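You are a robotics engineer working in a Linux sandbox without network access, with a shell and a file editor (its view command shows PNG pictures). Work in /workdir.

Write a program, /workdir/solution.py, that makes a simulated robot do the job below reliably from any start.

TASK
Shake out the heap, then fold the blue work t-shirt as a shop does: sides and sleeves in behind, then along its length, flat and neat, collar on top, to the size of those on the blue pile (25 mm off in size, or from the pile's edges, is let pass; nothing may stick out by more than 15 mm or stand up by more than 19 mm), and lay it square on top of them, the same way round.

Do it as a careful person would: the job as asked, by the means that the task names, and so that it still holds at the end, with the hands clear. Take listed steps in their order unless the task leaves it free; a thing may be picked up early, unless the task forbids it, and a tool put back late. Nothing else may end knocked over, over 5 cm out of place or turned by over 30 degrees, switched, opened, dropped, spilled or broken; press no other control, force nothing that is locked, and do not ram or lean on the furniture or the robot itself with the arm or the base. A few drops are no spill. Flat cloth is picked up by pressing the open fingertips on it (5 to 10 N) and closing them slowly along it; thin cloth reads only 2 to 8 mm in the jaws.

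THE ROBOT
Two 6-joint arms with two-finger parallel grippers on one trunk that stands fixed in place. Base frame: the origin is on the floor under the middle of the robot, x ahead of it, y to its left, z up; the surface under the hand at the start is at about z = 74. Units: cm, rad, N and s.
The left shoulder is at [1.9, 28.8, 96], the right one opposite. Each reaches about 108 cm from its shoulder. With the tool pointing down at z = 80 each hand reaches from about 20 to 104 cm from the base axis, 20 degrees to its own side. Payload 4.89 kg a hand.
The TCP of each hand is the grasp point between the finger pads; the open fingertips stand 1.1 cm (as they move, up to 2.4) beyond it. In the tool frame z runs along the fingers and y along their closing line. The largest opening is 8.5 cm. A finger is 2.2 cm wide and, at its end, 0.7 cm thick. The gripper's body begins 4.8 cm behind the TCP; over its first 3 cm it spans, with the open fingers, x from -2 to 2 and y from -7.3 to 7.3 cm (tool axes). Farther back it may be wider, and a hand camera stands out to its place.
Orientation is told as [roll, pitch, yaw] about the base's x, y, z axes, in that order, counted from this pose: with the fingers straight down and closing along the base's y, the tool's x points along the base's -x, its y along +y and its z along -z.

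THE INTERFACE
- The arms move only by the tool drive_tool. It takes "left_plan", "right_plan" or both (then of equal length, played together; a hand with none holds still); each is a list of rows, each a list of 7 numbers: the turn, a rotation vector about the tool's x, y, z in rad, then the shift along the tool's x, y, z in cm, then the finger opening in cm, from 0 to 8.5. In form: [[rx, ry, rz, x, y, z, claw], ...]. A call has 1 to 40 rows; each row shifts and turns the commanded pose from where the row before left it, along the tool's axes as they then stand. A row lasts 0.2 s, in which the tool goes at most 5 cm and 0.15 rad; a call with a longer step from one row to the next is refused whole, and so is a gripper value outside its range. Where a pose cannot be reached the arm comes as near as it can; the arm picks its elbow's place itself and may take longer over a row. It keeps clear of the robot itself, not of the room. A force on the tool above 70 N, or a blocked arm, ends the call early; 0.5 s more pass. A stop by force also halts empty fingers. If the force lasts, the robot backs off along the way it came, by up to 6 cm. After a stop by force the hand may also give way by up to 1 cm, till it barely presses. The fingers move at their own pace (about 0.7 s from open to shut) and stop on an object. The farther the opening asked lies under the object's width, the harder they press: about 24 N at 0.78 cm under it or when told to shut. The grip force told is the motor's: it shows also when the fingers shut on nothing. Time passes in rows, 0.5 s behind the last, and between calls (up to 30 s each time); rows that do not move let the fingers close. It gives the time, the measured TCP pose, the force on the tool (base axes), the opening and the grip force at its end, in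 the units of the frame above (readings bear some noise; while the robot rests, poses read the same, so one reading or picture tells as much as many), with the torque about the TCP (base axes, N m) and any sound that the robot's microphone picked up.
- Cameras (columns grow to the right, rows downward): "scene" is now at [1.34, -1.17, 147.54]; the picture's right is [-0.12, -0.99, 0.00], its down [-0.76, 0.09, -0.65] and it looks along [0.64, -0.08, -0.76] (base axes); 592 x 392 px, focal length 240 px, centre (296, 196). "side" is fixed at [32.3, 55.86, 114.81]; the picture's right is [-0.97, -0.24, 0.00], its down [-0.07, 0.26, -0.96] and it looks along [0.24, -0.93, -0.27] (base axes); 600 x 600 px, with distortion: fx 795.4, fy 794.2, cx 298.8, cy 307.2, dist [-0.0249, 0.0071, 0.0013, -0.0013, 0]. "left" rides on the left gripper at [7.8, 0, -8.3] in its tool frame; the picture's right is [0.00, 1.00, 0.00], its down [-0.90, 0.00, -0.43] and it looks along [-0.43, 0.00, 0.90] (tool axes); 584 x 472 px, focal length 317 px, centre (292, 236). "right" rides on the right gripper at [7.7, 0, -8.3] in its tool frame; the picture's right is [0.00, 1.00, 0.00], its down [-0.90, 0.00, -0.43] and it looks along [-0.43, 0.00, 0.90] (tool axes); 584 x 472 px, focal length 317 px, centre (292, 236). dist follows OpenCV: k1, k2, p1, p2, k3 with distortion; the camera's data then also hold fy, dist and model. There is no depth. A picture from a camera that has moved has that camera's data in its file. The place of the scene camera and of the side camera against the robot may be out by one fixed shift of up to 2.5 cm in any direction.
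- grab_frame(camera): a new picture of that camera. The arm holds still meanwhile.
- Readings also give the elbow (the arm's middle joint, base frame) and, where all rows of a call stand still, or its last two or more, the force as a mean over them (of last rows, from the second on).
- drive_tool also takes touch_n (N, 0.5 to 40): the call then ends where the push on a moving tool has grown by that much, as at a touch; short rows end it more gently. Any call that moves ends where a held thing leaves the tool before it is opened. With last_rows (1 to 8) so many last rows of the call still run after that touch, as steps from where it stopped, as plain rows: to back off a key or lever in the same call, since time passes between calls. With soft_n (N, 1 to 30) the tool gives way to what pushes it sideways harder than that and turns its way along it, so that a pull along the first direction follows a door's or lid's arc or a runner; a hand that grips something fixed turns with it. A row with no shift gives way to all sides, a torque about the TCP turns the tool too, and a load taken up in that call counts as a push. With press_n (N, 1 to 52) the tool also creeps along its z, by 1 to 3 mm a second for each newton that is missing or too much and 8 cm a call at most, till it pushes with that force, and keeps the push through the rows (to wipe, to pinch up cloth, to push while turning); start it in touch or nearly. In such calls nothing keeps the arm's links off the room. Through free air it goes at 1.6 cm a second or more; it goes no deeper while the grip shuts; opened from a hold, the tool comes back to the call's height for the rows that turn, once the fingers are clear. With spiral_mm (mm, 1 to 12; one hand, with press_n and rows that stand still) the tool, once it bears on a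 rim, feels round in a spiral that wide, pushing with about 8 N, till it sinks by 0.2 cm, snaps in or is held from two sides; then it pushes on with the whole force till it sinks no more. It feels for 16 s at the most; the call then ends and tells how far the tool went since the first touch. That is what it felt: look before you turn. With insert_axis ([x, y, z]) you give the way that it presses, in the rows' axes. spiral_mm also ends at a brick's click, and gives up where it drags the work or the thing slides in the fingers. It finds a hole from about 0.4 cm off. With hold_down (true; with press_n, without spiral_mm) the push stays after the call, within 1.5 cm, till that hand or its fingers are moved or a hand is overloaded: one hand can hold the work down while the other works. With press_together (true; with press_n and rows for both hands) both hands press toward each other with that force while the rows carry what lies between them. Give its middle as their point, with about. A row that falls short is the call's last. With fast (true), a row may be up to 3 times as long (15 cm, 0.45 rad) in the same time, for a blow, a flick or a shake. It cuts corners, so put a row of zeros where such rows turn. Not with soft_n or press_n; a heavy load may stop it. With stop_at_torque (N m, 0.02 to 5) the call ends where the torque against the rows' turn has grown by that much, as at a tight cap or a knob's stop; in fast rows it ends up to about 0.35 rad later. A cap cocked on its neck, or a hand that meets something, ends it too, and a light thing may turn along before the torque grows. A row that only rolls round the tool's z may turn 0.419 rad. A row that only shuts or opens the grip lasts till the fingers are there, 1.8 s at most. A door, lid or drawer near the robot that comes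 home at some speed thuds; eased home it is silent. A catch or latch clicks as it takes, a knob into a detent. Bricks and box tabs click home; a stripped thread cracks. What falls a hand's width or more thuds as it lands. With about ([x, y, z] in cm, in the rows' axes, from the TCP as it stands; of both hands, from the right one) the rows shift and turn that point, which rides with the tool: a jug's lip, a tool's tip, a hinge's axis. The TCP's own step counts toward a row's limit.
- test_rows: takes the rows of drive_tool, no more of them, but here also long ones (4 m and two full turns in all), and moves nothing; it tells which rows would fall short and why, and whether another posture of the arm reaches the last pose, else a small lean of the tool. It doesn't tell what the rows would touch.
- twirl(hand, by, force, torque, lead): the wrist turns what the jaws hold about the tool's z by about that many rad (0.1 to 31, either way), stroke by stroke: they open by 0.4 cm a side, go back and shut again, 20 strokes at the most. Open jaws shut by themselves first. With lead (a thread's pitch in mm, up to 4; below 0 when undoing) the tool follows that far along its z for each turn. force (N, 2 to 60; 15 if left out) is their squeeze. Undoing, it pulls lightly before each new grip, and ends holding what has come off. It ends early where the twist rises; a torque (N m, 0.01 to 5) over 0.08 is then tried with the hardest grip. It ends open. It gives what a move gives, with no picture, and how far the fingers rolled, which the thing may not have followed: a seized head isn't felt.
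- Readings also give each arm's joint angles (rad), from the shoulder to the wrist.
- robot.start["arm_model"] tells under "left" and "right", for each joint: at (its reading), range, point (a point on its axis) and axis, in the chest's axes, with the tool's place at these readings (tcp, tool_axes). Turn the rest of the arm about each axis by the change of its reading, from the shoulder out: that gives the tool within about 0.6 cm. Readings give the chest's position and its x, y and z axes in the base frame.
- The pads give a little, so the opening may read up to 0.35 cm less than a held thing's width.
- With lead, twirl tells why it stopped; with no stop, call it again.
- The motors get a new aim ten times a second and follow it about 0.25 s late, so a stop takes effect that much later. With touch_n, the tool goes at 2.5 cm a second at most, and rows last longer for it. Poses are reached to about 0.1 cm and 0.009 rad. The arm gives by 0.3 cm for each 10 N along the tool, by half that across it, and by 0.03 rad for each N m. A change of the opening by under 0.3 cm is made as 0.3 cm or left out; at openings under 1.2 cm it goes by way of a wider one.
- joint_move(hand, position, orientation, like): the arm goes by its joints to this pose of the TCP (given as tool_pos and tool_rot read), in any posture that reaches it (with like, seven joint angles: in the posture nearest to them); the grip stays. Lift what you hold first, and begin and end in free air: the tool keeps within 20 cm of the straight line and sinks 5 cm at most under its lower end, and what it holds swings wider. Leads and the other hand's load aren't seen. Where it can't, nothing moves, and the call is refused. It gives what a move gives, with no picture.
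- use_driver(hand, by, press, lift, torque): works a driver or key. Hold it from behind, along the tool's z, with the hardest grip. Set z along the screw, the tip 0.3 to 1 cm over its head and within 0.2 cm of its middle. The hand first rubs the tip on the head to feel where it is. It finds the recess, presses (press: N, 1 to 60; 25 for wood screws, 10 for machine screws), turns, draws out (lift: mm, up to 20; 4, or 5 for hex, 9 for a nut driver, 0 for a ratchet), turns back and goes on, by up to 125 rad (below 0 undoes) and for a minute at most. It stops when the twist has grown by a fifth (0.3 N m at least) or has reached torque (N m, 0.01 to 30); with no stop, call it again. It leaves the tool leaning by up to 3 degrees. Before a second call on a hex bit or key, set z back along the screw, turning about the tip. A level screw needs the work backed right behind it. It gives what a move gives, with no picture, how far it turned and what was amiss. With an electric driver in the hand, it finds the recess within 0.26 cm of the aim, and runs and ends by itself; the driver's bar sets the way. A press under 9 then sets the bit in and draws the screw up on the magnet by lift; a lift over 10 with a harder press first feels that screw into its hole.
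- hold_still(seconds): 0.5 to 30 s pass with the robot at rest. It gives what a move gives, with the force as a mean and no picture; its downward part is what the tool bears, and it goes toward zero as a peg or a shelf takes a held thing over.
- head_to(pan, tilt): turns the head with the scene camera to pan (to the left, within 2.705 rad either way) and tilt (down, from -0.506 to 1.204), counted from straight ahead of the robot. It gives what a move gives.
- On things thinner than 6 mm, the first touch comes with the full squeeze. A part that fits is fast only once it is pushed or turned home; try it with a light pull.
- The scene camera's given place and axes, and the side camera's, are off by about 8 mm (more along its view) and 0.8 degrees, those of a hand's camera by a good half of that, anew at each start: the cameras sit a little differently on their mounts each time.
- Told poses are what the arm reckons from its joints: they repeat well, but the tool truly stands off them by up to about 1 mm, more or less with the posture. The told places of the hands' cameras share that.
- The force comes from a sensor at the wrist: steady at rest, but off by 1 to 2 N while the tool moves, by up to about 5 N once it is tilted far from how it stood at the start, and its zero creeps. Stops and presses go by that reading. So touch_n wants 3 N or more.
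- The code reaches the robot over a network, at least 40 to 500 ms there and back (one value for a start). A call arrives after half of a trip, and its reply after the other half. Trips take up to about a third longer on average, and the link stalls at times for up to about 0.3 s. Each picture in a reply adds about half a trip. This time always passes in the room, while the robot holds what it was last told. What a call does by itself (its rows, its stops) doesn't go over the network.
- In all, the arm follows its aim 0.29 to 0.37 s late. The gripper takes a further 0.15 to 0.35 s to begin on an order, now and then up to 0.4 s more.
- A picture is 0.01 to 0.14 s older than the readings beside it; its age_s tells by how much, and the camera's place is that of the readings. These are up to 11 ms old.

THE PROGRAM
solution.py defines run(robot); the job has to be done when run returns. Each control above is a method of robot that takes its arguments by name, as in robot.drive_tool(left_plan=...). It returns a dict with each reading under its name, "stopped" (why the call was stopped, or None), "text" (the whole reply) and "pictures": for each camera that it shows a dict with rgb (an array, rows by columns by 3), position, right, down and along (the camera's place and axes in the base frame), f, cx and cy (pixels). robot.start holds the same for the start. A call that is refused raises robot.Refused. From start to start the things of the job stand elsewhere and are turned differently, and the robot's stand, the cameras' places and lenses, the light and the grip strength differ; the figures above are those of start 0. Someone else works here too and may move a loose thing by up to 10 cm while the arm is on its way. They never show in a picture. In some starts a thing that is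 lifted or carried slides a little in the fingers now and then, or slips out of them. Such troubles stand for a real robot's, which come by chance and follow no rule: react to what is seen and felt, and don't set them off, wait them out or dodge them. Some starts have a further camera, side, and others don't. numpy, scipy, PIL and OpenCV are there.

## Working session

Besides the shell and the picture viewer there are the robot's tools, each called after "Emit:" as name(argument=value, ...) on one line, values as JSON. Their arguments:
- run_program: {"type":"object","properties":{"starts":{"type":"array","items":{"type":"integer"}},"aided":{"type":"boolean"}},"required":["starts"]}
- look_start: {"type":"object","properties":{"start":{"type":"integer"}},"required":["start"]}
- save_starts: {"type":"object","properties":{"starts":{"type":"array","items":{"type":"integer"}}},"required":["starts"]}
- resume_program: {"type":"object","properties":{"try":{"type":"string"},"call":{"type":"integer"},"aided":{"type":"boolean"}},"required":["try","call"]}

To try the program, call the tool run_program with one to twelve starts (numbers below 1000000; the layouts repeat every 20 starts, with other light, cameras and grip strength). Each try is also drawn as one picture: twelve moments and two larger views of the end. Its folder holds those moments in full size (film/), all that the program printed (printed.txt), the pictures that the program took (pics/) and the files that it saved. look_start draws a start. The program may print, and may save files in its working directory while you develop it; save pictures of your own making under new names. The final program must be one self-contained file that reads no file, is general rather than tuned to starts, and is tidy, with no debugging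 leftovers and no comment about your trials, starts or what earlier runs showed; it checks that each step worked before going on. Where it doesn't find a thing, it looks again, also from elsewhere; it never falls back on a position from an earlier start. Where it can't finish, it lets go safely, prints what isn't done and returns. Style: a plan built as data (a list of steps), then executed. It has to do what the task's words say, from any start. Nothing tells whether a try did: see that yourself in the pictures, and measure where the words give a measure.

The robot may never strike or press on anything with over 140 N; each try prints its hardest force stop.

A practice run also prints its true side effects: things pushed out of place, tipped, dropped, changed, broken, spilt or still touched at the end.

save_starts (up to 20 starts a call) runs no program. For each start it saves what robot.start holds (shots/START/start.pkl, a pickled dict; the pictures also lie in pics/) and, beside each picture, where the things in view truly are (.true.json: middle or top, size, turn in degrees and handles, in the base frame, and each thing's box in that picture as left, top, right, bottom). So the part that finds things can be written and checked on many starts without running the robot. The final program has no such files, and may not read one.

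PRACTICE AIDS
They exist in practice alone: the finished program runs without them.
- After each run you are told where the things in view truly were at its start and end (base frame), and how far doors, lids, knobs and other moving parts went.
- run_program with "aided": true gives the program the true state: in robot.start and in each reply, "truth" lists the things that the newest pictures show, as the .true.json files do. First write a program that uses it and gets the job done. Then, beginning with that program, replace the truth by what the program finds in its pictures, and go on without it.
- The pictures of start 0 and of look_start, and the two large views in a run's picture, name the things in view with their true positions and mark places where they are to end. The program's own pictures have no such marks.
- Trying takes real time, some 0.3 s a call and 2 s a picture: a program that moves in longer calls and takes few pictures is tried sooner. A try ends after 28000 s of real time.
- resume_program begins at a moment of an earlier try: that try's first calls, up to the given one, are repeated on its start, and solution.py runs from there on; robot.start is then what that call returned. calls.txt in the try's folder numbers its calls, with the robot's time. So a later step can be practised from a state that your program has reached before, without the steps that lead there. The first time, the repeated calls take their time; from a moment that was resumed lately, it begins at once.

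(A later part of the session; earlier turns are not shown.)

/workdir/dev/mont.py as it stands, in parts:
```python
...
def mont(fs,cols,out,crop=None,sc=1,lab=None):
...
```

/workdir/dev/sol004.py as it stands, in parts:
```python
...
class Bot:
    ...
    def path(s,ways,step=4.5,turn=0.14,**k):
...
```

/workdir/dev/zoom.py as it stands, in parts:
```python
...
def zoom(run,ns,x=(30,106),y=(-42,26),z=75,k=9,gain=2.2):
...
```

```bash
cd /workdir; ls runs | tail -30; ls runs/014_start3 | tr '\n' ' '; cat dev/v.py dev/mont.py dev/zoom.py; cut -c1-230 runs/014_start3/log.txt
```

```text
004_start13
004_start15
004_start2
004_start3
004_start4
004_start5
004_start6
004_start7
004_start9
005_start0
006_start6
007_start4
008_start4
009_start4
010_start4
011_start4
012_start4
013_start5
014_start0
014_start1
014_start10
014_start11
014_start2
014_start3
014_start4
014_start5
014_start6
014_start7
014_start8
014_start9
calls.txt film film.png h039.jpg h047.jpg h057.jpg h069.jpg h081.jpg log.txt p003.pkl p005.pkl p010.pkl p012.pkl p014.pkl p016.pkl p018.pkl p020.pkl p022.pkl p024.pkl p026.pkl p028.pkl p030.pkl p032.pkl p035.pkl p039.pkl p041.pkl p043.pkl p047.pkl p049.pkl p051.pkl p057.pkl p061.pkl p063.pkl p069.pkl p073.pkl p075.pkl p081.pkl p085.pkl p087.pkl p097.pkl p099.pkl p109.pkl p111.pkl p117.pkl p119.pkl p121.pkl p124.pkl p126.pkl p133.pkl p135.pkl p137.pkl p139.pkl p141.pkl p146.pkl p150.pkl p154.pkl p156.pkl p158.pkl p160.pkl pics printed.txt s089_side.jpg s090_side.jpg s091_side.jpg s092_side.jpg s093_side.jpg s094_side.jpg s101_side.jpg s102_side.jpg s103_side.jpg s104_side.jpg s105_side.jpg s106_side.jpg s112_side.jpg s113_side.jpg s114_side.jpg s115_side.jpg s120_side.jpg s127_scene.jpg s127_side.jpg s128_scene.jpg s128_side.jpg s129_scene.jpg s129_side.jpg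 s130_scene.jpg s130_side.jpg s131_scene.jpg s131_side.jpg s140_scene.jpg s140_side.jpg s142_scene.jpg s142_side.jpg s143_scene.jpg s143_side.jpg s144_scene.jpg s144_side.jpg s145_scene.jpg s145_side.jpg s147_scene.jpg s147_side.jpg s148_scene.jpg s148_side.jpg s149_scene.jpg s149_side.jpg s151_scene.jpg s151_side.jpg s152_scene.jpg s152_side.jpg s153_scene.jpg s153_side.jpg s159_scene.jpg s159_side.jpg solution.py texts.txt v032_shake_out.pkl v063_take_hem.pkl v075_take_hem.pkl v087_lay_face_down.pkl v099_fold_sides.pkl v111_fold_sides.pkl v119_fold_length.pkl v139_pile.pkl v158_pile.pkl import sys,glob,pickle,cv2,numpy as np,os
sys.path.insert(0,'/workdir/dev')
from mont import mont,load
def view(f,x=(26,110),y=(-52,34),sc=1.25,edge=False):
    d=pickle.load(open(f,'rb')); im=(255*(d['view']/255.)**.85).astype('u1')
    if f.endswith('pile.pkl'): x,y=(30,90),(14,74); sc*=84/60
    im=cv2.resize(im,None,fx=sc,fy=sc,interpolation=cv2.INTER_CUBIC); k=4*sc
    if edge and d['mask'] is not None:
        for c in cv2.findContours(d['mask'].astype('u1'),0,1)[0]: cv2.polylines(im,[(c*sc).astype('i4')],True,(0,255,255),1)
    for m in d['marks']:
        P=((np.atleast_2d(np.array(m,float))[:,:2]-[16,-64])[:,::-1]*k).astype('i4')
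        if len(P)==1: cv2.circle(im,tuple(map(int,P[0])),4,(0,0,255),1)
        else: cv2.polylines(im,[P],len(P)>2,(0,255,0),1)
    im=np.ascontiguousarray(im[int((x[0]-16)*k):int((x[1]-16)*k),int((y[0]+64)*k):int((y[1]+64)*k)][::-1,::-1])
    for a in range(30,110,10): cv2.putText(im,f'-{a}',(0,int((x[1]-a)*k)+3),0,.33,(0,0,200),1)
    for a in range(-50,80,10): cv2.putText(im,f'|{a}',(int((y[1]-a)*k)-1,im.shape[0]-3),0,.33,(0,0,200),1)
    return im
def views(pats,cols,out='/workdir/tmp/a.png',**k):
    fs=[f for p in pats for f in sorted(glob.glob('/workdir/runs/'+p))]
    ims=[view(f,**k) if os.path.basename(f)[0]=='v' else load(f) for f in fs]
    w=ims[0].shape[1]; ims=[i if i.shape[1]==w else cv2.resize(i,(w,int(i.shape[0]*w/i.shape[1])),interpolation=cv2.INTER_AREA) for i in ims]
    mont(ims,cols,out,lab=[f.split('runs/')[1].replace('_start','/').replace('.pkl','')[4:] for f in fs])
import sys,pickle,cv2,numpy as np,glob,os
def load(f):
    if f.endswith('.pkl'): return np.ascontiguousarray(pickle.load(open(f,'rb'))['pic']['rgb'][:,:,::-1])
    return cv2.imread(f)
def mont(fs,cols,out,crop=None,sc=1,lab=None):
    ims=[]
    for i,f in enumerate(fs):
        im=load(f) if isinstance(f,str) and os.path.exists(f) else (f if not isinstance(f,str) else None)
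        if im is None: continue
        if crop: im=im[crop[1]:crop[3],crop[0]:crop[2]]
        im=cv2.resize(im,None,fx=sc,fy=sc,interpolation=cv2.INTER_CUBIC if sc>1 else cv2.INTER_AREA)
        t=lab[i] if lab else (f.replace('runs/','').replace('_start','/').rsplit('.',1)[0] if isinstance(f,str) else '')
        cv2.putText(im,t,(3,14),0,.45,(0,0,0),3);cv2.putText(im,t,(3,14),0,.45,(0,255,255),1); ims.append(im)
    h=max(i.shape[0] for i in ims); w=max(i.shape[1] for i in ims)
    ims=[cv2.copyMakeBorder(i,0,h-i.shape[0],0,w-i.shape[1],0) for i in ims]
    while len(ims)%cols: ims.append(np.zeros_like(ims[0]))
    cv2.imwrite(out,np.vstack([np.hstack(ims[i:i+cols]) for i in range(0,len(ims),cols)]))
import sys,pickle,glob; sys.path.insert(0,'/workdir/src'); sys.path.insert(0,'/workdir/dev')
from final import *
from mont import mont
def zoom(run,ns,x=(30,106),y=(-42,26),z=75,k=9,gain=2.2):
    ps=[]
    for n in ns:
        d=pickle.load(open(glob.glob(f'/workdir/runs/{run}/p{n:03d}.pkl')[0],'rb')); p=d['pic']
        if d.get('mount') is not None: p=remounted(p,d['mount'])
        if p['f']>300 and p['f']<400: p['last_row']=p['cy']+.12*p['f']
        ps.append(p)
    X,Y=np.meshgrid(np.arange(x[1],x[0],-1/k),np.arange(y[1],y[0],-1/k),indexing='ij')
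    v,ok=resample(ps,np.dstack([X,Y,X*0+z])); b=blue(v); g=v.mean(2); m=np.median(g[b])
    im=np.where(b[...,None],np.clip(128+(g-m)/m*128*gain,0,255)[...,None]*[1,.95,.85],v[...,::-1]).astype('u1').copy()
    for a in range(30,110,10): cv2.putText(im,f'-{a}',(0,int((x[1]-a)*k)+3),0,.4,(0,0,200),1)
    for a in range(-50,80,10): cv2.putText(im,f'|{a}',(int((y[1]-a)*k)-1,im.shape[0]-3),0,.4,(0,0,200),1)
    return im
VARIANT {'inset': 3.0, 'yaw0': 0, 'yaw1': 3.14, 'lean1': (0, 0.55), 'end_z': 2.0, 'stroke': (0, 2), 't_along': 6.4}
STEP find_pile None
#1 t=1.1 dt=1.1 n=0 r=2 |[67.4,20.6,103.3] w=8.5 F=[0,0,0] |[58.7,-27.0,107.9] w=8.5 F=[0,0,0] 
#2 t=2.9 dt=1.8 n=4 r=3 |[58.4,40.0,116.0] w=8.5 F=[0,1,0] |[38.0,-38.0,132.0] w=3.95 F=[0,0,0] 
#3 pic left [87.1,[[69.1,-6.2,74.9],[58.8,-9.7,74.1],[68.2,3.2,74.8],[67.2,-14.0,74.1]],[49.0,-4.0,74.4],0.12]
#4 t=4.1 dt=1.2 n=2 r=2 |[62.8,40.0,120.1] w=8.5 F=[0,0,-1] |[38.0,-38.0,132.0] w=3.95 F=[0,1,0] 
  neck (F(77.2,37.6,162.0deg,0.0x0.0),0.42)
  collar (F(77.0,37.2,162.0deg,36.4x28.1),0.42) ((14.4,14.3),(14.2,14.2),(13.9,13.9),(13.5,13.6),(13.4,13.6))
  pile F(77.0,37.2,162.0deg,36.4x28.1) 77.0
#6 t=5.9 dt=1.8 n=3 r=3 |[59.8,42.9,87.4] w=0.0 F=[0,0,0] |[38.0,-38.0,132.0] w=3.95 F=[0,1,0] 
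#7 t=9.8 dt=3.9 n=10 r=8 |[59.8,42.8,80.2] w=0.0 F=[0,0,1] |[38.0,-38.0,132.0] w=3.95 F=[0,1,0] stopped in row 9 (left hand): the force on the tool changed by as much as was asked; the c
#8 t=11.5 dt=1.7 n=1 r=3 |[59.9,42.9,90.2] w=3.99 F=[0,0,0] |[38.0,-38.0,132.0] w=3.95 F=[0,0,0] 
#9 t=13.5 dt=2.0 n=3 r=4 |[68.0,42.8,116.0] w=8.5 F=[0,-1,0] |[38.0,-38.0,132.0] w=3.95 F=[0,0,1] 
#11 t=14.8 dt=1.3 n=2 r=2 |[64.3,42.8,113.4] w=8.5 F=[1,0,0] |[38.0,-38.0,132.0] w=3.95 F=[-1,0,1] 
#13 t=16.3 dt=1.5 n=3 r=2 |[64.7,12.8,113.5] w=8.5 F=[1,0,0] |[38.0,-38.0,132.0] w=3.95 F=[0,1,0] 
#15 t=17.8 dt=1.5 n=3 r=2 |[67.2,36.6,93.0] w=8.5 F=[0,0,0] |[38.0,-38.0,132.0] w=3.95 F=[-1,0,-1] 
#17 t=19.7 dt=1.9 n=5 r=3 |[60.0,32.3,91.2] w=8.5 F=[0,0,-1] |[38.0,-38.0,132.0] w=3.95 F=[0,0,0] 
#19 t=21.2 dt=1.5 n=3 r=2 |[47.8,22.1,110.4] w=8.5 F=[1,0,-1] |[38.0,-38.0,132.0] w=3.95 F=[0,1,0] 
#21 t=22.9 dt=1.7 n=4 r=2 |[60.9,34.0,111.8] w=8.5 F=[0,0,-1] |[38.0,-38.0,132.0] w=3.95 F=[0,1,0] 
#23 t=24.6 dt=1.7 n=4 r=2 |[61.5,32.5,112.5] w=8.5 F=[0,0,0] |[38.0,-38.0,132.0] w=3.95 F=[0,1,0] 
  mount [-2.7,0.3,-0.5,0.8,3.0,-4.9]
#25 t=26.5 dt=1.9 n=5 r=3 |[63.4,42.8,115.2] w=8.5 F=[0,0,0] |[38.0,-38.0,132.0] w=3.95 F=[-1,0,-1] 
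#27 t=27.8 dt=1.3 n=2 r=2 |[68.0,42.8,118.2] w=8.5 F=[0,-1,-1] |[38.0,-37.9,132.0] w=3.95 F=[0,0,0] 
  neck (F(76.9,37.3,161.5deg,0.0x0.0),0.46)
  collar (F(76.7,36.9,161.5deg,35.9x27.4),0.46) ((14.1,14.0),(13.9,13.8),(13.7,13.5),(13.4,13.2),(13.4,13.2))
  pile F(76.7,36.9,161.5deg,35.9x27.4) 77.81
STEP shake_out None
#29 t=30.8 dt=3.0 n=5 r=4 |[58.6,-9.0,116.1] w=8.5 F=[0,0,0] |[38.0,-38.0,132.0] w=3.95 F=[-1,1,0] 
#31 t=32.2 dt=1.4 n=2 r=2 |[62.8,-9.0,120.1] w=8.5 F=[0,-1,0] |[38.0,-38.0,132.0] w=3.95 F=[0,0,1] 
#33 t=34.3 dt=2.1 n=6 r=3 |[38.1,45.9,132.1] w=3.99 F=[-1,0,0] |[38.0,-38.0,132.0] w=3.95 F=[-2,0,0] 
#34 t=36.5 dt=2.2 n=7 r=3 |[38.1,46.1,132.1] w=3.99 F=[0,0,0] |[72.6,5.8,94.5] w=8.5 F=[0,0,0] 
  pinch (right) (([65.8,3.5],-0.52))
#36 t=38.4 dt=1.9 n=5 r=29 |[38.2,46.0,132.1] w=3.99 F=[0,0,0] |[66.0,3.5,76.9] w=4.55 F=[-1,0,3] 
#37 t=45.5 dt=7.1 n=8 r=241 |[38.1,46.0,132.1] w=3.99 F=[0,0,0] |[66.1,3.4,77.0] w=0.53 F=[-1,-1,7] 
#38 t=51.2 dt=5.7 n=20 r=162 |[37.9,46.0,131.9] w=4.03 F=[0,0,0] |[45.9,-1.7,157.6] w=0.49 F=[0,1,-1] 
#39 pic scene [158.7,[[48.7,-5.7,78.9],[40.0,2.8,102.8],[48.4,-0.9,157.4],[37.7,0.4,88.9]],[50.7,4.7,122.1],0.06]
  hangs 87.75
#40 t=54.9 dt=3.7 n=13 r=65 |[38.0,45.9,132.0] w=4.09 F=[1,0,0] |[57.8,-27.0,112.0] w=0.49 F=[0,2,-1] 
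#41 pic scene [111.5,[[51.0,13.2,74.2],[48.3,-5.6,77.6],[59.8,-26.1,110.4],[39.4,-2.5,76.1]],[62.7,-18.6,79.2],0.18]
#42 t=56.8 dt=1.9 n=5 r=31 |[55.3,11.7,94.5] w=8.5 F=[1,0,0] |[57.8,-27.0,112.0] w=0.49 F=[1,0,-1] 
#43 pic left [111.5,[[51.0,13.2,74.2],[48.3,-5.6,77.6],[59.9,-26.1,110.4],[39.4,-2.5,76.1]],[62.7,-18.6,79.1],0.18]
  pinch (left) (([51.4,11.0],0.17))
#44 t=58.5 dt=1.7 n=4 r=28 |[51.4,10.8,76.8] w=4.51 F=[0,-1,0] |[57.8,-27.0,112.0] w=0.49 F=[0,1,-2] 
#45 t=63.0 dt=4.5 n=8 r=82 |[51.5,10.9,76.6] w=0.45 F=[1,-2,7] |[57.8,-27.0,112.0] w=0.49 F=[0,1,-2] 
#46 t=67.8 dt=4.8 n=20 r=113 |[46.3,-2.5,157.5] w=0.38 F=[-1,-1,-2] |[38.0,-37.8,132.0] w=3.95 F=[0,1,1] 
#47 pic scene [157.9,[[48.3,-3.8,156.2],[45.9,-12.5,114.5],[48.0,0.9,79.7],[40.1,-9.4,102.5]],[43.4,-5.3,87.7],0.07]
  hangs 81.5
#48 t=71.2 dt=3.4 n=13 r=66 |[57.8,20.9,111.9] w=0.38 F=[0,0,-1] |[38.1,-37.8,132.0] w=3.95 F=[0,0,0] 
#49 pic scene [111.5,[[58.8,19.8,109.4],[62.2,2.7,77.4],[50.9,-17.7,74.1],[44.4,0.4,75.8]],[44.9,-12.4,74.7],0.22]
#50 t=73.2 dt=2.0 n=5 r=28 |[57.9,20.9,112.0] w=0.38 F=[0,0,-1] |[65.4,-24.3,94.5] w=8.5 F=[1,1,-1] 
#51 pic right [111.5,[[58.8,19.9,109.4],[61.9,2.6,76.8],[50.9,-17.7,74.1],[44.4,0.4,75.8]],[44.9,-12.4,74.7],0.23]
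  pinch (right) (([57.7,-21.5],0.01))
#52 t=74.9 dt=1.7 n=4 r=26 |[57.9,20.9,112.0] w=0.38 F=[0,0,-1] |[57.9,-21.6,76.8] w=4.51 F=[0,1,3] 
#53 t=82.0 dt=7.1 n=8 r=157 |[57.8,20.9,112.0] w=0.38 F=[0,0,-1] |[58.0,-21.6,76.9] w=0.66 F=[0,1,7] 
#54 t=85.0 dt=3.0 n=10 r=110 |[46.0,24.1,150.0] w=0.35 F=[0,-1,-2] |[46.1,-28.2,149.8] w=0.38 F=[0,1,0] 
#55 t=90.2 dt=5.2 n=15 r=103 |[46.0,34.4,149.9] w=0.35 F=[0,-3,-1] |[46.1,-38.5,149.8] w=0.38 F=[0,2,1] stopped in row 12 (left hand): the force on the tool changed by as much as was asked; the 
#56 t=93.4 dt=3.2 n=12 r=78 |[46.0,33.8,150.0] w=0.35 F=[-1,-2,-1] |[46.0,-37.8,150.0] w=0.38 F=[0,3,0] 
#57 pic scene [150.6,[[46.8,32.8,147.4],[48.8,7.8,112.1],[50.5,-36.9,137.1],[44.9,-1.6,110.6]],[44.8,-32.3,133.1],0.12]
  hangs 40.5
  hang (40.5,False) 71.67 print False
#58 t=99.7 dt=6.3 n=23 r=191 |[84.0,29.9,89.7] w=4.55 F=[0,0,0] |[84.0,-42.1,89.6] w=4.51 F=[-1,0,1] 
#59 t=102.7 dt=3.0 n=7 r=9 |[38.1,46.2,132.0] w=4.03 F=[0,0,0] |[38.3,-38.2,132.2] w=4.03 F=[-1,0,0] 
STEP take_hem None
#60 t=104.9 dt=2.2 n=6 r=3 |[58.2,-9.1,116.0] w=8.5 F=[0,0,0] |[38.0,-38.0,132.0] w=4.03 F=[-1,1,1] 
#61 pic left [78.4,[[84.8,29.7,74.5],[50.9,4.3,74.2],[75.3,-45.5,74.1],[46.5,-5.1,74.3]],[67.2,-36.3,74.3],0.55]
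#62 t=107.1 dt=2.2 n=2 r=3 |[62.8,-9.0,120.1] w=8.5 F=[0,-1,-1] |[37.9,-38.0,131.9] w=4.03 F=[0,0,0] 
  pairs ((2.05,[[46.5,-2.8],[73.8,-45.5]]),(1.93,[[46.5,-2.8],[87.2,-45.5]]),(1.67,[[51.0,4.8],[87.2,-45.5]]))
  pinch (left,right) (([47.8,-3.4],-2.56),([74.4,-44.3],0.58))
#64 t=111.1 dt=4.0 n=14 r=19 |[47.6,-3.5,76.9] w=3.95 F=[0,0,1] |[74.5,-43.7,77.1] w=4.03 F=[0,-1,0] 
#65 t=114.2 dt=3.1 n=8 r=89 |[47.8,-3.6,76.6] w=0.38 F=[1,0,9] |[74.4,-43.8,77.0] w=0.35 F=[-1,2,7] 
#66 t=117.9 dt=3.7 n=13 r=114 |[46.4,20.2,149.8] w=0.35 F=[0,-1,-1] |[46.1,-24.3,149.7] w=0.32 F=[-1,0,0] 
#67 t=123.8 dt=5.9 n=19 r=98 |[46.4,32.1,149.8] w=0.35 F=[0,-4,-1] |[46.1,-36.3,149.6] w=0.32 F=[0,3,-1] stopped in row 14 (left hand): the force on the tool changed by as much as was asked; the 
#68 t=127.0 dt=3.2 n=12 r=68 |[46.0,31.6,150.0] w=0.35 F=[0,-3,-1] |[46.0,-35.7,150.0] w=0.32 F=[0,3,-1] 
#69 pic scene [149.3,[[47.4,20.8,96.2],[47.1,-24.3,96.3],[46.6,-36.2,147.3],[46.6,30.0,147.8]],[44.3,-4.6,137.8],0.11]
  hangs 54.25
  hang (54.25,False) 67.28 print False
#70 t=133.6 dt=6.6 n=24 r=136 |[93.4,25.3,89.7] w=4.48 F=[0,0,-1] |[93.3,-41.9,89.7] w=4.55 F=[0,0,0] 
#71 t=137.9 dt=4.3 n=13 r=7 |[38.0,46.4,132.1] w=3.95 F=[0,0,-1] |[38.0,-37.9,132.0] w=4.03 F=[1,0,0] 
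#72 t=140.0 dt=2.1 n=6 r=4 |[58.5,-9.0,115.7] w=8.47 F=[0,0,0] |[38.1,-38.0,132.0] w=4.03 F=[0,0,0] 
#73 pic left [77.5,[[42.8,12.9,75.9],[43.7,-34.1,75.1],[91.9,-44.8,74.1],[93.9,23.3,76.5]],[86.6,-12.2,74.6],0.81]
#74 t=141.3 dt=1.3 n=2 r=2 |[62.8,-8.8,120.2] w=8.47 F=[0,0,0] |[38.0,-38.0,132.0] w=4.03 F=[-1,1,0] 
  pairs ((2.7,[[43.0,13.5],[43.8,-33.8]]),(1.66,[[83.8,-39.5],[83.2,18.2]]),(1.64,[[94.2,-45.8],[83.2,18.2]]))
  pinch (left,right) (([43.9,12.4],-3.12),([44.8,-32.8],3.16))
#76 t=145.5 dt=4.2 n=15 r=12 |[44.1,12.3,76.8] w=3.99 F=[0,0,0] |[44.6,-32.9,76.9] w=4.03 F=[0,0,0] 
#77 t=152.7 dt=7.2 n=8 r=97 |[44.1,12.2,76.6] w=0.38 F=[-1,-2,6] |[44.6,-32.9,76.6] w=0.38 F=[1,1,6] 
#78 t=156.4 dt=3.7 n=10 r=54 |[46.0,18.6,149.7] w=0.32 F=[0,-1,-1] |[46.3,-22.9,149.6] w=0.38 F=[0,1,0] 
#79 t=159.2 dt=2.8 n=20 r=31 |[46.0,22.8,149.7] w=0.28 F=[0,-3,0] |[46.2,-27.0,149.7] w=0.38 F=[0,4,0] stopped in row 6 (right hand): the force on the tool changed by as much as was asked; the 
#80 t=162.4 dt=3.2 n=12 r=36 |[46.0,22.3,150.0] w=0.32 F=[0,-2,-1] |[46.1,-26.3,150.0] w=0.38 F=[0,2,0] 
#81 pic scene [149.2,[[46.2,22.2,149.2],[46.3,-26.5,148.7],[44.2,-28.7,92.6],[49.8,18.7,90.8]],[46.6,-6.4,82.4],0.07]
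  hangs 68.25
  hang (68.25,True) 48.6 print False
STEP turn_round None
STEP lay_face_down None
#82 t=169.1 dt=6.7 n=25 r=98 |[96.2,20.1,89.7] w=4.55 F=[0,0,0] |[99.6,-28.3,89.4] w=4.51 F=[-1,1,1] 
#83 t=172.6 dt=3.5 n=9 r=5 |[37.8,45.9,132.0] w=4.03 F=[0,0,0] |[38.0,-37.8,132.1] w=3.99 F=[-1,1,0] 
#84 t=175.5 dt=2.9 n=6 r=5 |[58.1,-9.0,115.9] w=8.5 F=[0,0,0] |[37.8,-38.0,132.0] w=3.99 F=[-1,1,0] 
#85 pic left [76.5,[[99.7,20.5,75.4],[101.3,-27.5,74.2],[45.1,-30.8,75.1],[43.7,24.2,74.7]],[34.3,-8.5,74.6],0.95]
#86 t=177.7 dt=2.2 n=2 r=3 |[62.8,-9.1,120.1] w=8.5 F=[0,-1,0] |[38.0,-37.9,132.0] w=3.99 F=[0,1,0] 
  neck (F(32.0,-8.5,2.5deg,0.0x0.0),0.23)
STEP fold_sides F(32.0,-8.5,4.2deg,68.7x0.0)
#88 t=180.0 dt=2.3 n=6 r=3 |[38.0,45.9,132.1] w=4.03 F=[0,0,0] |[38.0,-37.9,132.0] w=3.99 F=[-1,0,1] 
  pinch (right) (([48.7,24.1],0.07))
#89 t=182.7 dt=2.7 n=10 r=7 |[38.0,45.9,132.2] w=4.03 F=[0,0,0] |[48.8,24.3,77.2] w=3.53 F=[1,0,0] 
#90 t=190.0 dt=7.3 n=8 r=112 |[38.0,45.9,132.2] w=4.03 F=[0,0,0] |[48.8,24.3,76.6] w=0.35 F=[1,0,6] 
#91 t=192.6 dt=2.6 n=8 r=53 |[74.7,28.6,95.9] w=4.03 F=[0,-1,0] |[49.5,14.0,83.8] w=0.21 F=[0,2,0] 
  pinch (left) (([97.5,18.9],0.07))
#92 t=194.7 dt=2.1 n=6 r=43 |[97.6,19.0,77.3] w=3.53 F=[0,0,0] |[49.4,14.1,83.8] w=0.21 F=[-1,2,0] 
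#93 t=201.9 dt=7.2 n=8 r=120 |[97.9,19.0,76.7] w=0.32 F=[1,-2,6] |[49.4,14.1,83.8] w=0.21 F=[-1,2,0] 
#94 t=205.2 dt=3.3 n=12 r=53 |[98.7,3.3,77.8] w=0.32 F=[0,-1,0] |[51.1,-9.5,78.8] w=0.21 F=[-1,2,0] 
#95 t=210.5 dt=5.3 n=14 r=46 |[37.9,46.0,132.0] w=3.99 F=[0,-1,-1] |[38.0,-38.1,131.9] w=3.99 F=[0,1,-1] 
#96 t=212.7 dt=2.2 n=6 r=4 |[58.5,-9.0,116.0] w=8.5 F=[0,0,0] |[38.0,-38.0,132.0] w=3.99 F=[0,0,0] 
#97 pic left [77.6,[[101.1,3.4,77.1],[101.4,-27.2,74.2],[45.2,-30.8,75.1],[48.1,-8.0,76.9]],[34.4,-8.3,74.4],0.75]
#98 t=213.9 dt=1.2 n=2 r=2 |[62.8,-9.0,120.2] w=8.5 F=[0,-1,-1] |[38.0,-38.0,132.0] w=3.99 F=[0,0,0] 
#100 t=215.1 dt=1.2 n=1 r=2 |[62.9,-9.0,120.2] w=8.5 F=[0,-1,-1] |[38.0,-38.0,132.0] w=3.99 F=[0,0,0] 
  pinch (left) (([48.9,-34.4],0.07))
#101 t=217.3 dt=2.2 n=7 r=14 |[48.8,-34.1,76.8] w=3.53 F=[0,0,1] |[38.0,-38.0,132.0] w=3.99 F=[0,0,0] 
#102 t=220.3 dt=3.0 n=8 r=60 |[49.0,-34.2,76.8] w=0.35 F=[1,0,7] |[38.0,-38.0,132.0] w=3.99 F=[0,0,0] 
#103 t=223.7 dt=3.4 n=8 r=59 |[48.2,-28.7,79.3] w=0.32 F=[0,0,0] |[79.4,-39.3,96.0] w=3.99 F=[0,0,0] 
  pinch (right) (([100.4,-25.4],0.07))
#104 t=225.8 dt=2.1 n=6 r=24 |[48.3,-28.7,79.3] w=0.32 F=[0,0,0] |[100.4,-25.4,77.2] w=3.46 F=[-1,0,1] 
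#105 t=233.1 dt=7.3 n=8 r=142 |[48.3,-28.7,79.3] w=0.32 F=[-1,0,0] |[100.7,-25.4,76.8] w=0.45 F=[0,2,7] 
#106 t=236.3 dt=3.2 n=7 r=61 |[47.1,-9.6,78.6] w=0.32 F=[0,0,0] |[99.4,-11.5,77.8] w=0.45 F=[-1,1,2] 
#107 t=240.7 dt=4.4 n=14 r=30 |[37.9,46.0,131.8] w=4.03 F=[0,-1,0] |[38.1,-38.3,132.0] w=4.03 F=[0,1,0] 
#108 t=242.6 dt=1.9 n=6 r=2 |[58.3,-8.9,115.8] w=8.5 F=[1,0,0] |[38.1,-38.1,132.1] w=4.03 F=[0,0,0] 
#109 pic left [79.8,[[101.2,2.4,77.1],[100.2,-10.0,75.6],[44.3,-9.9,75.5],[48.4,-8.1,76.8]],[34.8,-8.7,74.4],0.56]
#110 t=243.9 dt=1.3 n=2 r=2 |[62.8,-8.9,120.1] w=8.5 F=[0,-1,0] |[38.0,-38.0,132.0] w=4.03 F=[0,0,0] 
  neck (F(32.8,-9.0,4.2deg,0.0x0.0),0.26)
  collar (F(32.8,-8.5,4.2deg,69.0x28.9),0.26) ((15.0,14.9),(14.9,14.7),(14.2,14.6),(14.1,14.5),(14.3,14.3),(14.2,14.2),(14.2,14.1),(14.2,14.0),(14.1,13.9),(13.7,13.7),(13.7,13.3))
STEP fold_length F(32.8,-8.5,4.2deg,69.0x28.9)
  pinch (left,right) (([99.8,7.1],0.07),([100.3,-13.9],0.07))
#112 t=247.5 dt=3.6 n=12 r=11 |[99.4,6.9,77.4] w=4.51 F=[0,-1,0] |[100.0,-14.3,77.1] w=4.51 F=[0,1,1] 
#113 t=251.1 dt=3.6 n=8 r=46 |[100.2,6.7,76.9] w=0.66 F=[0,-5,8] |[100.4,-14.1,77.0] w=0.59 F=[0,4,8] 
#114 t=255.2 dt=4.1 n=16 r=76 |[38.9,4.0,77.9] w=0.49 F=[-1,-2,1] |[41.5,-19.5,78.0] w=0.53 F=[0,3,0] 
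#115 t=257.7 dt=2.5 n=5 r=38 |[38.7,6.0,90.3] w=3.46 F=[0,-1,0] |[41.6,-21.6,90.4] w=3.53 F=[-1,0,0] 
#116 t=260.7 dt=3.0 n=10 r=6 |[58.6,-9.1,115.9] w=8.5 F=[0,0,0] |[37.9,-37.8,132.1] w=3.99 F=[0,0,1] 
#117 pic left [79.1,[[36.6,6.6,75.4],[41.3,-22.5,75.0],[45.0,-10.2,75.3],[48.9,-8.2,76.7]],[35.4,-8.4,74.2],0.31]
#118 t=262.2 dt=1.5 n=2 r=2 |[62.8,-9.0,120.3] w=8.5 F=[0,-1,0] |[38.0,-38.0,132.0] w=3.99 F=[0,1,0] 
  neck (F(33.6,-8.6,2.2deg,0.0x0.0),0.23)
  collar (F(33.5,-7.5,2.2deg,35.5x32.3),0.23) ((15.3,15.5),(16.3,16.2),(16.4,15.9),(15.7,15.6),(15.4,14.6))
SETBACK fold_length the folded shirt is not the size of the pile
#120 t=264.5 dt=2.3 n=6 r=3 |[51.4,21.7,86.5] w=8.5 F=[0,0,0] |[38.0,-38.0,132.0] w=3.99 F=[0,0,0] 
#122 t=266.1 dt=1.6 n=3 r=2 |[51.4,21.6,111.4] w=8.5 F=[-1,0,0] |[38.0,-38.0,132.0] w=3.99 F=[0,0,0] 
STEP lay_on_pile F(33.5,-7.5,2.2deg,35.5x32.3)
#123 t=268.1 dt=2.0 n=6 r=3 |[63.6,42.5,115.0] w=8.5 F=[0,0,0] |[38.0,-38.0,132.0] w=3.99 F=[-1,0,1] 
#125 t=269.4 dt=1.3 n=2 r=2 |[68.0,42.6,118.2] w=8.5 F=[0,0,0] |[38.0,-38.0,132.0] w=3.99 F=[0,0,1] 
  neck (F(76.8,37.4,162.0deg,0.0x0.0),0.46)
  collar (F(76.7,37.0,162.0deg,35.8x27.5),0.46) ((14.2,14.0),(13.9,13.9),(13.6,13.6),(13.2,13.2),(13.3,13.4))
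  pile F(76.7,37.0,162.0deg,35.8x27.5) 77.81
  pinch (left,right) (([39.4,6.4],-3.1),([40.5,-21.8],3.18))
#127 t=273.6 dt=4.2 n=15 r=19 |[39.8,6.4,76.9] w=6.05 F=[0,-1,1] |[40.4,-22.0,77.2] w=5.98 F=[0,0,1] 
#128 t=276.6 dt=3.0 n=8 r=61 |[39.9,6.3,77.0] w=0.88 F=[-1,-2,10] |[40.4,-21.9,77.0] w=0.59 F=[0,1,8] 
#129 t=283.1 dt=6.5 n=28 r=172 |[46.2,61.7,113.3] w=0.77 F=[0,-4,-2] |[37.8,35.1,112.6] w=0.53 F=[1,4,-1] 
#130 t=287.1 dt=4.0 n=15 r=87 |[74.8,52.5,81.5] w=0.66 F=[-3,-4,1] |[66.2,25.7,81.7] w=0.53 F=[1,6,-1] 
#131 t=290.2 dt=3.1 n=5 r=54 |[72.8,55.4,93.8] w=4.48 F=[0,0,0] |[62.1,22.7,93.8] w=4.51 F=[0,1,-1] 
#132 t=293.5 dt=3.3 n=7 r=10 |[63.5,42.6,115.3] w=8.47 F=[0,1,0] |[38.2,-38.0,132.1] w=3.99 F=[-1,0,0] 
#133 pic left [82.2,[[80.0,53.1,76.7],[66.3,26.7,80.3],[59.0,43.8,78.4],[58.8,54.4,78.8]],[73.9,40.9,79.5],0.3]
#134 t=294.8 dt=1.3 n=2 r=2 |[67.9,42.6,118.1] w=8.47 F=[0,-1,0] |[38.0,-38.0,132.0] w=3.99 F=[0,0,0] 
#136 t=296.1 dt=1.3 n=2 r=2 |[63.5,42.5,115.3] w=8.47 F=[1,1,1] |[37.9,-38.0,132.0] w=3.99 F=[0,0,0] 
#138 t=298.3 dt=2.2 n=2 r=3 |[68.0,42.4,118.0] w=8.47 F=[0,0,0] |[38.0,-38.0,132.0] w=3.99 F=[-1,0,-1] 
#140 t=300.4 dt=2.1 n=6 r=3 |[59.7,15.4,85.0] w=8.47 F=[2,0,-2] |[38.0,-38.0,132.0] w=3.99 F=[0,0,0] 
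#142 t=301.9 dt=1.5 n=2 r=2 |[59.7,15.4,100.0] w=8.47 F=[1,-1,-1] |[38.0,-38.0,132.0] w=3.99 F=[0,0,0] 
#143 t=304.4 dt=2.5 n=7 r=4 |[41.5,36.6,85.4] w=2.03 F=[0,0,0] |[38.0,-38.0,132.0] w=3.99 F=[0,1,0] 
#144 t=307.6 dt=3.2 n=6 r=28 |[41.5,36.6,80.4] w=2.03 F=[0,0,0] |[38.0,-38.0,132.0] w=3.99 F=[-1,0,1] stopped in row 6 (left hand): the force on the tool changed by as much as was asked; the c
#145 t=308.8 dt=1.2 n=1 r=15 |[41.5,36.6,89.4] w=2.03 F=[0,0,-1] |[38.0,-38.1,132.0] w=3.99 F=[-1,0,0] 
#146 pic left [82.1,[[80.2,53.0,76.2],[66.2,26.6,80.3],[58.9,43.8,78.4],[58.7,54.4,78.8]],[73.8,40.7,79.5],0.3]
#147 t=310.5 dt=1.7 n=3 r=2 |[45.1,47.4,85.3] w=2.03 F=[0,0,0] |[38.0,-38.0,132.0] w=3.99 F=[0,0,1] 
#148 t=313.6 dt=3.1 n=6 r=43 |[45.1,47.4,80.8] w=2.03 F=[-1,0,3] |[38.0,-38.0,132.0] w=3.99 F=[-1,0,0] stopped in row 6 (left hand): the force on the tool changed by as much as was asked; the c
#149 t=315.1 dt=1.5 n=1 r=19 |[45.1,47.4,89.7] w=2.03 F=[0,-1,0] |[38.0,-38.0,132.0] w=3.99 F=[0,0,0] 
#150 pic left [82.1,[[80.2,53.0,76.2],[66.1,26.6,80.4],[58.9,43.8,78.4],[58.7,54.4,78.8]],[73.8,40.7,79.5],0.3]
#151 t=317.0 dt=1.9 n=3 r=2 |[48.4,57.0,85.0] w=2.03 F=[1,0,0] |[38.0,-38.0,132.0] w=3.99 F=[-1,0,0] 
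#152 t=320.0 dt=3.0 n=6 r=31 |[48.6,57.0,81.0] w=2.06 F=[1,0,1] |[38.0,-38.0,132.0] w=3.99 F=[0,1,0] stopped in row 6 (left hand): the force on the tool changed by as much as was asked; the c
#153 t=321.2 dt=1.2 n=1 r=11 |[48.5,57.0,89.9] w=2.03 F=[0,0,0] |[38.0,-38.0,132.0] w=3.99 F=[0,0,1] 
#154 pic left [82.1,[[80.2,53.0,76.2],[66.1,26.6,80.4],[58.9,43.8,78.4],[58.6,54.4,78.8]],[73.8,40.7,79.5],0.3]
#155 t=323.9 dt=2.7 n=3 r=3 |[63.4,42.6,115.3] w=8.5 F=[0,0,0] |[38.0,-38.0,132.0] w=3.99 F=[0,0,0] 
#157 t=325.1 dt=1.2 n=2 r=2 |[68.0,42.6,118.1] w=8.5 F=[0,0,0] |[38.0,-38.0,132.1] w=3.99 F=[0,0,0] 
#159 t=327.2 dt=2.1 n=6 r=3 |[59.9,15.3,84.9] w=8.5 F=[1,0,-1] |[38.0,-38.0,132.0] w=3.99 F=[0,0,1] 
#161 t=329.6 dt=2.4 n=6 r=3 |[37.8,46.0,131.9] w=3.99 F=[0,-1,0] |[38.0,-37.9,131.9] w=3.99 F=[0,0,0] 
```

```bash
cd /workdir; python -c "
import sys; sys.path.insert(0,'dev')
from zoom import *
ims=[zoom('014_start3',n,k=6) for n in ((85,87),(109,111),(117,119))]+[zoom('014_start3',(133,135),x=(24,100),y=(6,74),z=80,k=6)]
mont(ims,4,'tmp/a.png')
import glob
mont(['runs/014_start3/'+f for f in ('s094_side.jpg','s106_side.jpg','s112_side.jpg','s114_side.jpg','s115_side.jpg','s128_side.jpg','p121.pkl','p141.pkl')],4,'tmp/b.png',sc=.7)
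"
```

```text
(no output)
```

View /workdir/tmp/a.png

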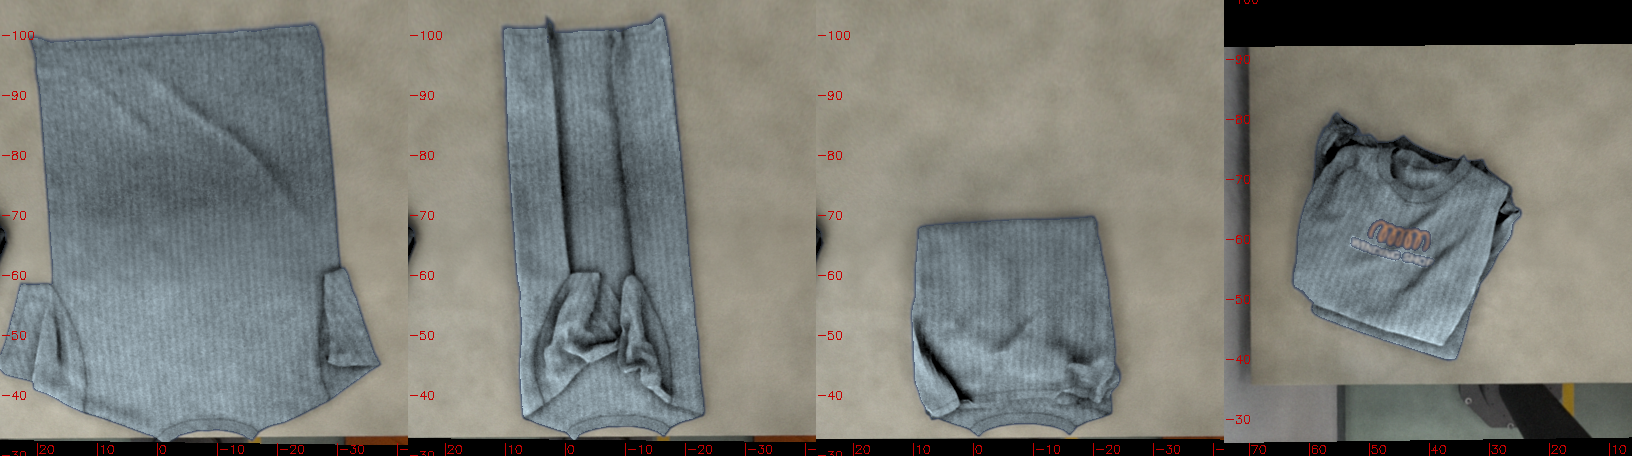

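View /workdir/tmp/b.png

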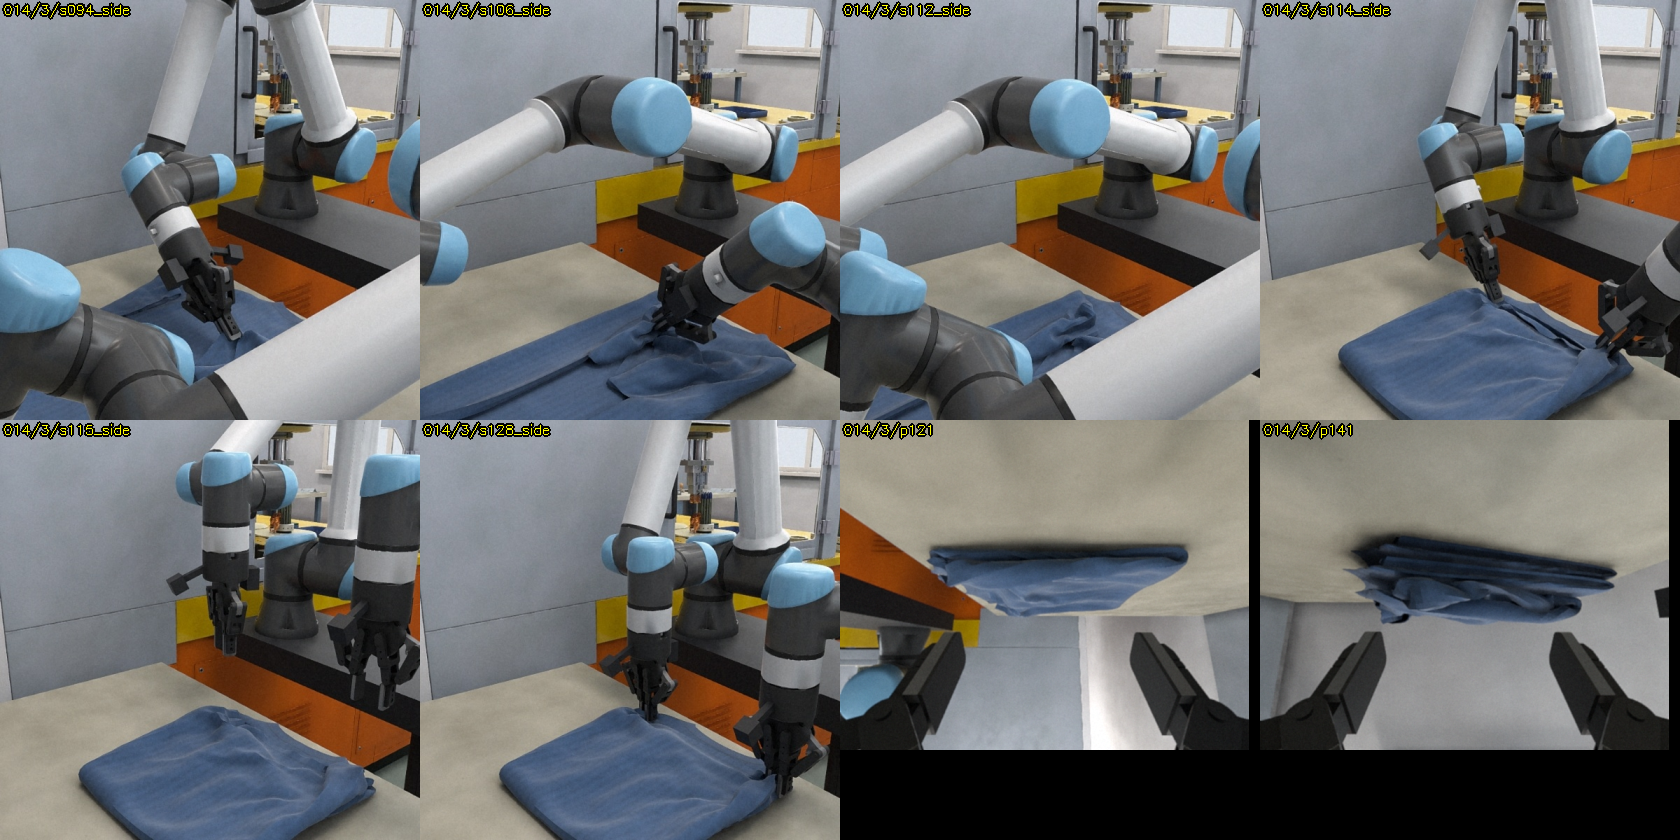

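```bash
cd /workdir; for k in 1 3 4 7; do echo == $k; grep -n -A12 "STEP lay_on_pile" runs/014_start$k/log.txt | grep -E "^[0-9]+-#" | tail -4 | cut -c1-140; done; ls runs/014_start{1,4,7}/s*scene.jpg | head -60 | tr '\n' ' '
```

```text
== 1
165-#141 t=328.4 dt=6.2 n=26 r=129 |[39.6,54.3,112.4] w=0.68 F=[0,-2,0] |[43.0,31.3,112.0] w=0.68 F=[-1,2,-2] 
166-#142 t=332.4 dt=4.0 n=15 r=85 |[68.6,58.4,81.7] w=0.68 F=[-3,-11,4] |[71.8,35.4,81.9] w=0.72 F=[-2,10,1] 
167-#143 t=336.4 dt=4.0 n=5 r=68 |[65.1,61.6,94.1] w=4.47 F=[-2,-2,2] |[69.3,32.3,94.1] w=4.47 F=[-1,0,-1] 
168-#144 t=339.4 dt=3.0 n=8 r=15 |[63.1,45.3,115.2] w=8.47 F=[-1,0,0] |[37.8,-37.8,132.2] w=4.0 F=[0,1,0] 
== 3
152-#129 t=283.1 dt=6.5 n=28 r=172 |[46.2,61.7,113.3] w=0.77 F=[0,-4,-2] |[37.8,35.1,112.6] w=0.53 F=[1,4,-1] 
153-#130 t=287.1 dt=4.0 n=15 r=87 |[74.8,52.5,81.5] w=0.66 F=[-3,-4,1] |[66.2,25.7,81.7] w=0.53 F=[1,6,-1] 
154-#131 t=290.2 dt=3.1 n=5 r=54 |[72.8,55.4,93.8] w=4.48 F=[0,0,0] |[62.1,22.7,93.8] w=4.51 F=[0,1,-1] 
155-#132 t=293.5 dt=3.3 n=7 r=10 |[63.5,42.6,115.3] w=8.47 F=[0,1,0] |[38.2,-38.0,132.1] w=3.99 F=[-1,0,0] 
== 4
165-#141 t=348.9 dt=6.3 n=25 r=88 |[40.4,50.1,110.9] w=0.6 F=[1,-3,-1] |[47.6,27.4,110.3] w=0.72 F=[1,4,0] 
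166-#142 t=353.4 dt=4.5 n=15 r=59 |[67.1,58.2,81.9] w=0.68 F=[-1,-11,11] |[73.9,35.7,81.5] w=0.72 F=[-1,12,2] 
167-#143 t=357.6 dt=4.2 n=5 r=67 |[63.1,61.3,93.8] w=4.47 F=[0,0,0] |[72.1,32.7,93.8] w=4.53 F=[2,3,0] 
168-#144 t=361.6 dt=4.0 n=8 r=5 |[64.6,44.0,115.1] w=8.53 F=[-1,0,-1] |[37.8,-38.0,131.9] w=4.0 F=[1,0,0] 
== 7
150-#129 t=353.6 dt=7.6 n=25 r=113 |[37.7,50.9,110.0] w=0.6 F=[1,-2,-2] |[39.6,27.3,109.6] w=0.69 F=[0,2,0] 
151-#130 t=359.3 dt=5.7 n=15 r=88 |[64.2,53.3,81.6] w=0.64 F=[-3,-7,3] |[66.4,29.7,81.7] w=0.69 F=[0,7,1] 
152-#131 t=364.4 dt=5.1 n=5 r=77 |[60.8,56.4,93.9] w=4.53 F=[1,1,-1] |[63.7,26.7,94.0] w=4.49 F=[1,0,1] 
153-#132 t=368.6 dt=4.2 n=8 r=8 |[59.7,40.7,115.2] w=8.51 F=[-1,1,-1] |[38.0,-38.0,132.0] w=3.96 F=[0,0,1] 
runs/014_start1/s139_scene.jpg runs/014_start1/s140_scene.jpg runs/014_start1/s141_scene.jpg runs/014_start1/s142_scene.jpg runs/014_start1/s143_scene.jpg runs/014_start1/s152_scene.jpg runs/014_start1/s155_scene.jpg runs/014_start1/s156_scene.jpg runs/014_start1/s157_scene.jpg runs/014_start1/s159_scene.jpg runs/014_start1/s160_scene.jpg runs/014_start1/s161_scene.jpg runs/014_start1/s163_scene.jpg runs/014_start1/s164_scene.jpg runs/014_start1/s165_scene.jpg runs/014_start1/s171_scene.jpg runs/014_start4/s139_scene.jpg runs/014_start4/s140_scene.jpg runs/014_start4/s141_scene.jpg runs/014_start4/s142_scene.jpg runs/014_start4/s143_scene.jpg runs/014_start4/s152_scene.jpg runs/014_start4/s154_scene.jpg runs/014_start4/s155_scene.jpg runs/014_start4/s156_scene.jpg runs/014_start4/s157_scene.jpg runs/014_start4/s159_scene.jpg runs/014_start4/s160_scene.jpg runs/014_start4/s161_scene.jpg runs/014_start4/s163_scene.jpg runs/014_start4/s164_scene.jpg runs/014_start4/s165_scene.jpg runs/014_start4/s171_scene.jpg runs/014_start7/s127_scene.jpg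 runs/014_start7/s128_scene.jpg runs/014_start7/s129_scene.jpg runs/014_start7/s130_scene.jpg runs/014_start7/s131_scene.jpg runs/014_start7/s140_scene.jpg runs/014_start7/s143_scene.jpg runs/014_start7/s144_scene.jpg runs/014_start7/s145_scene.jpg runs/014_start7/s147_scene.jpg runs/014_start7/s148_scene.jpg runs/014_start7/s149_scene.jpg runs/014_start7/s151_scene.jpg runs/014_start7/s152_scene.jpg runs/014_start7/s153_scene.jpg runs/014_start7/s159_scene.jpg 
```

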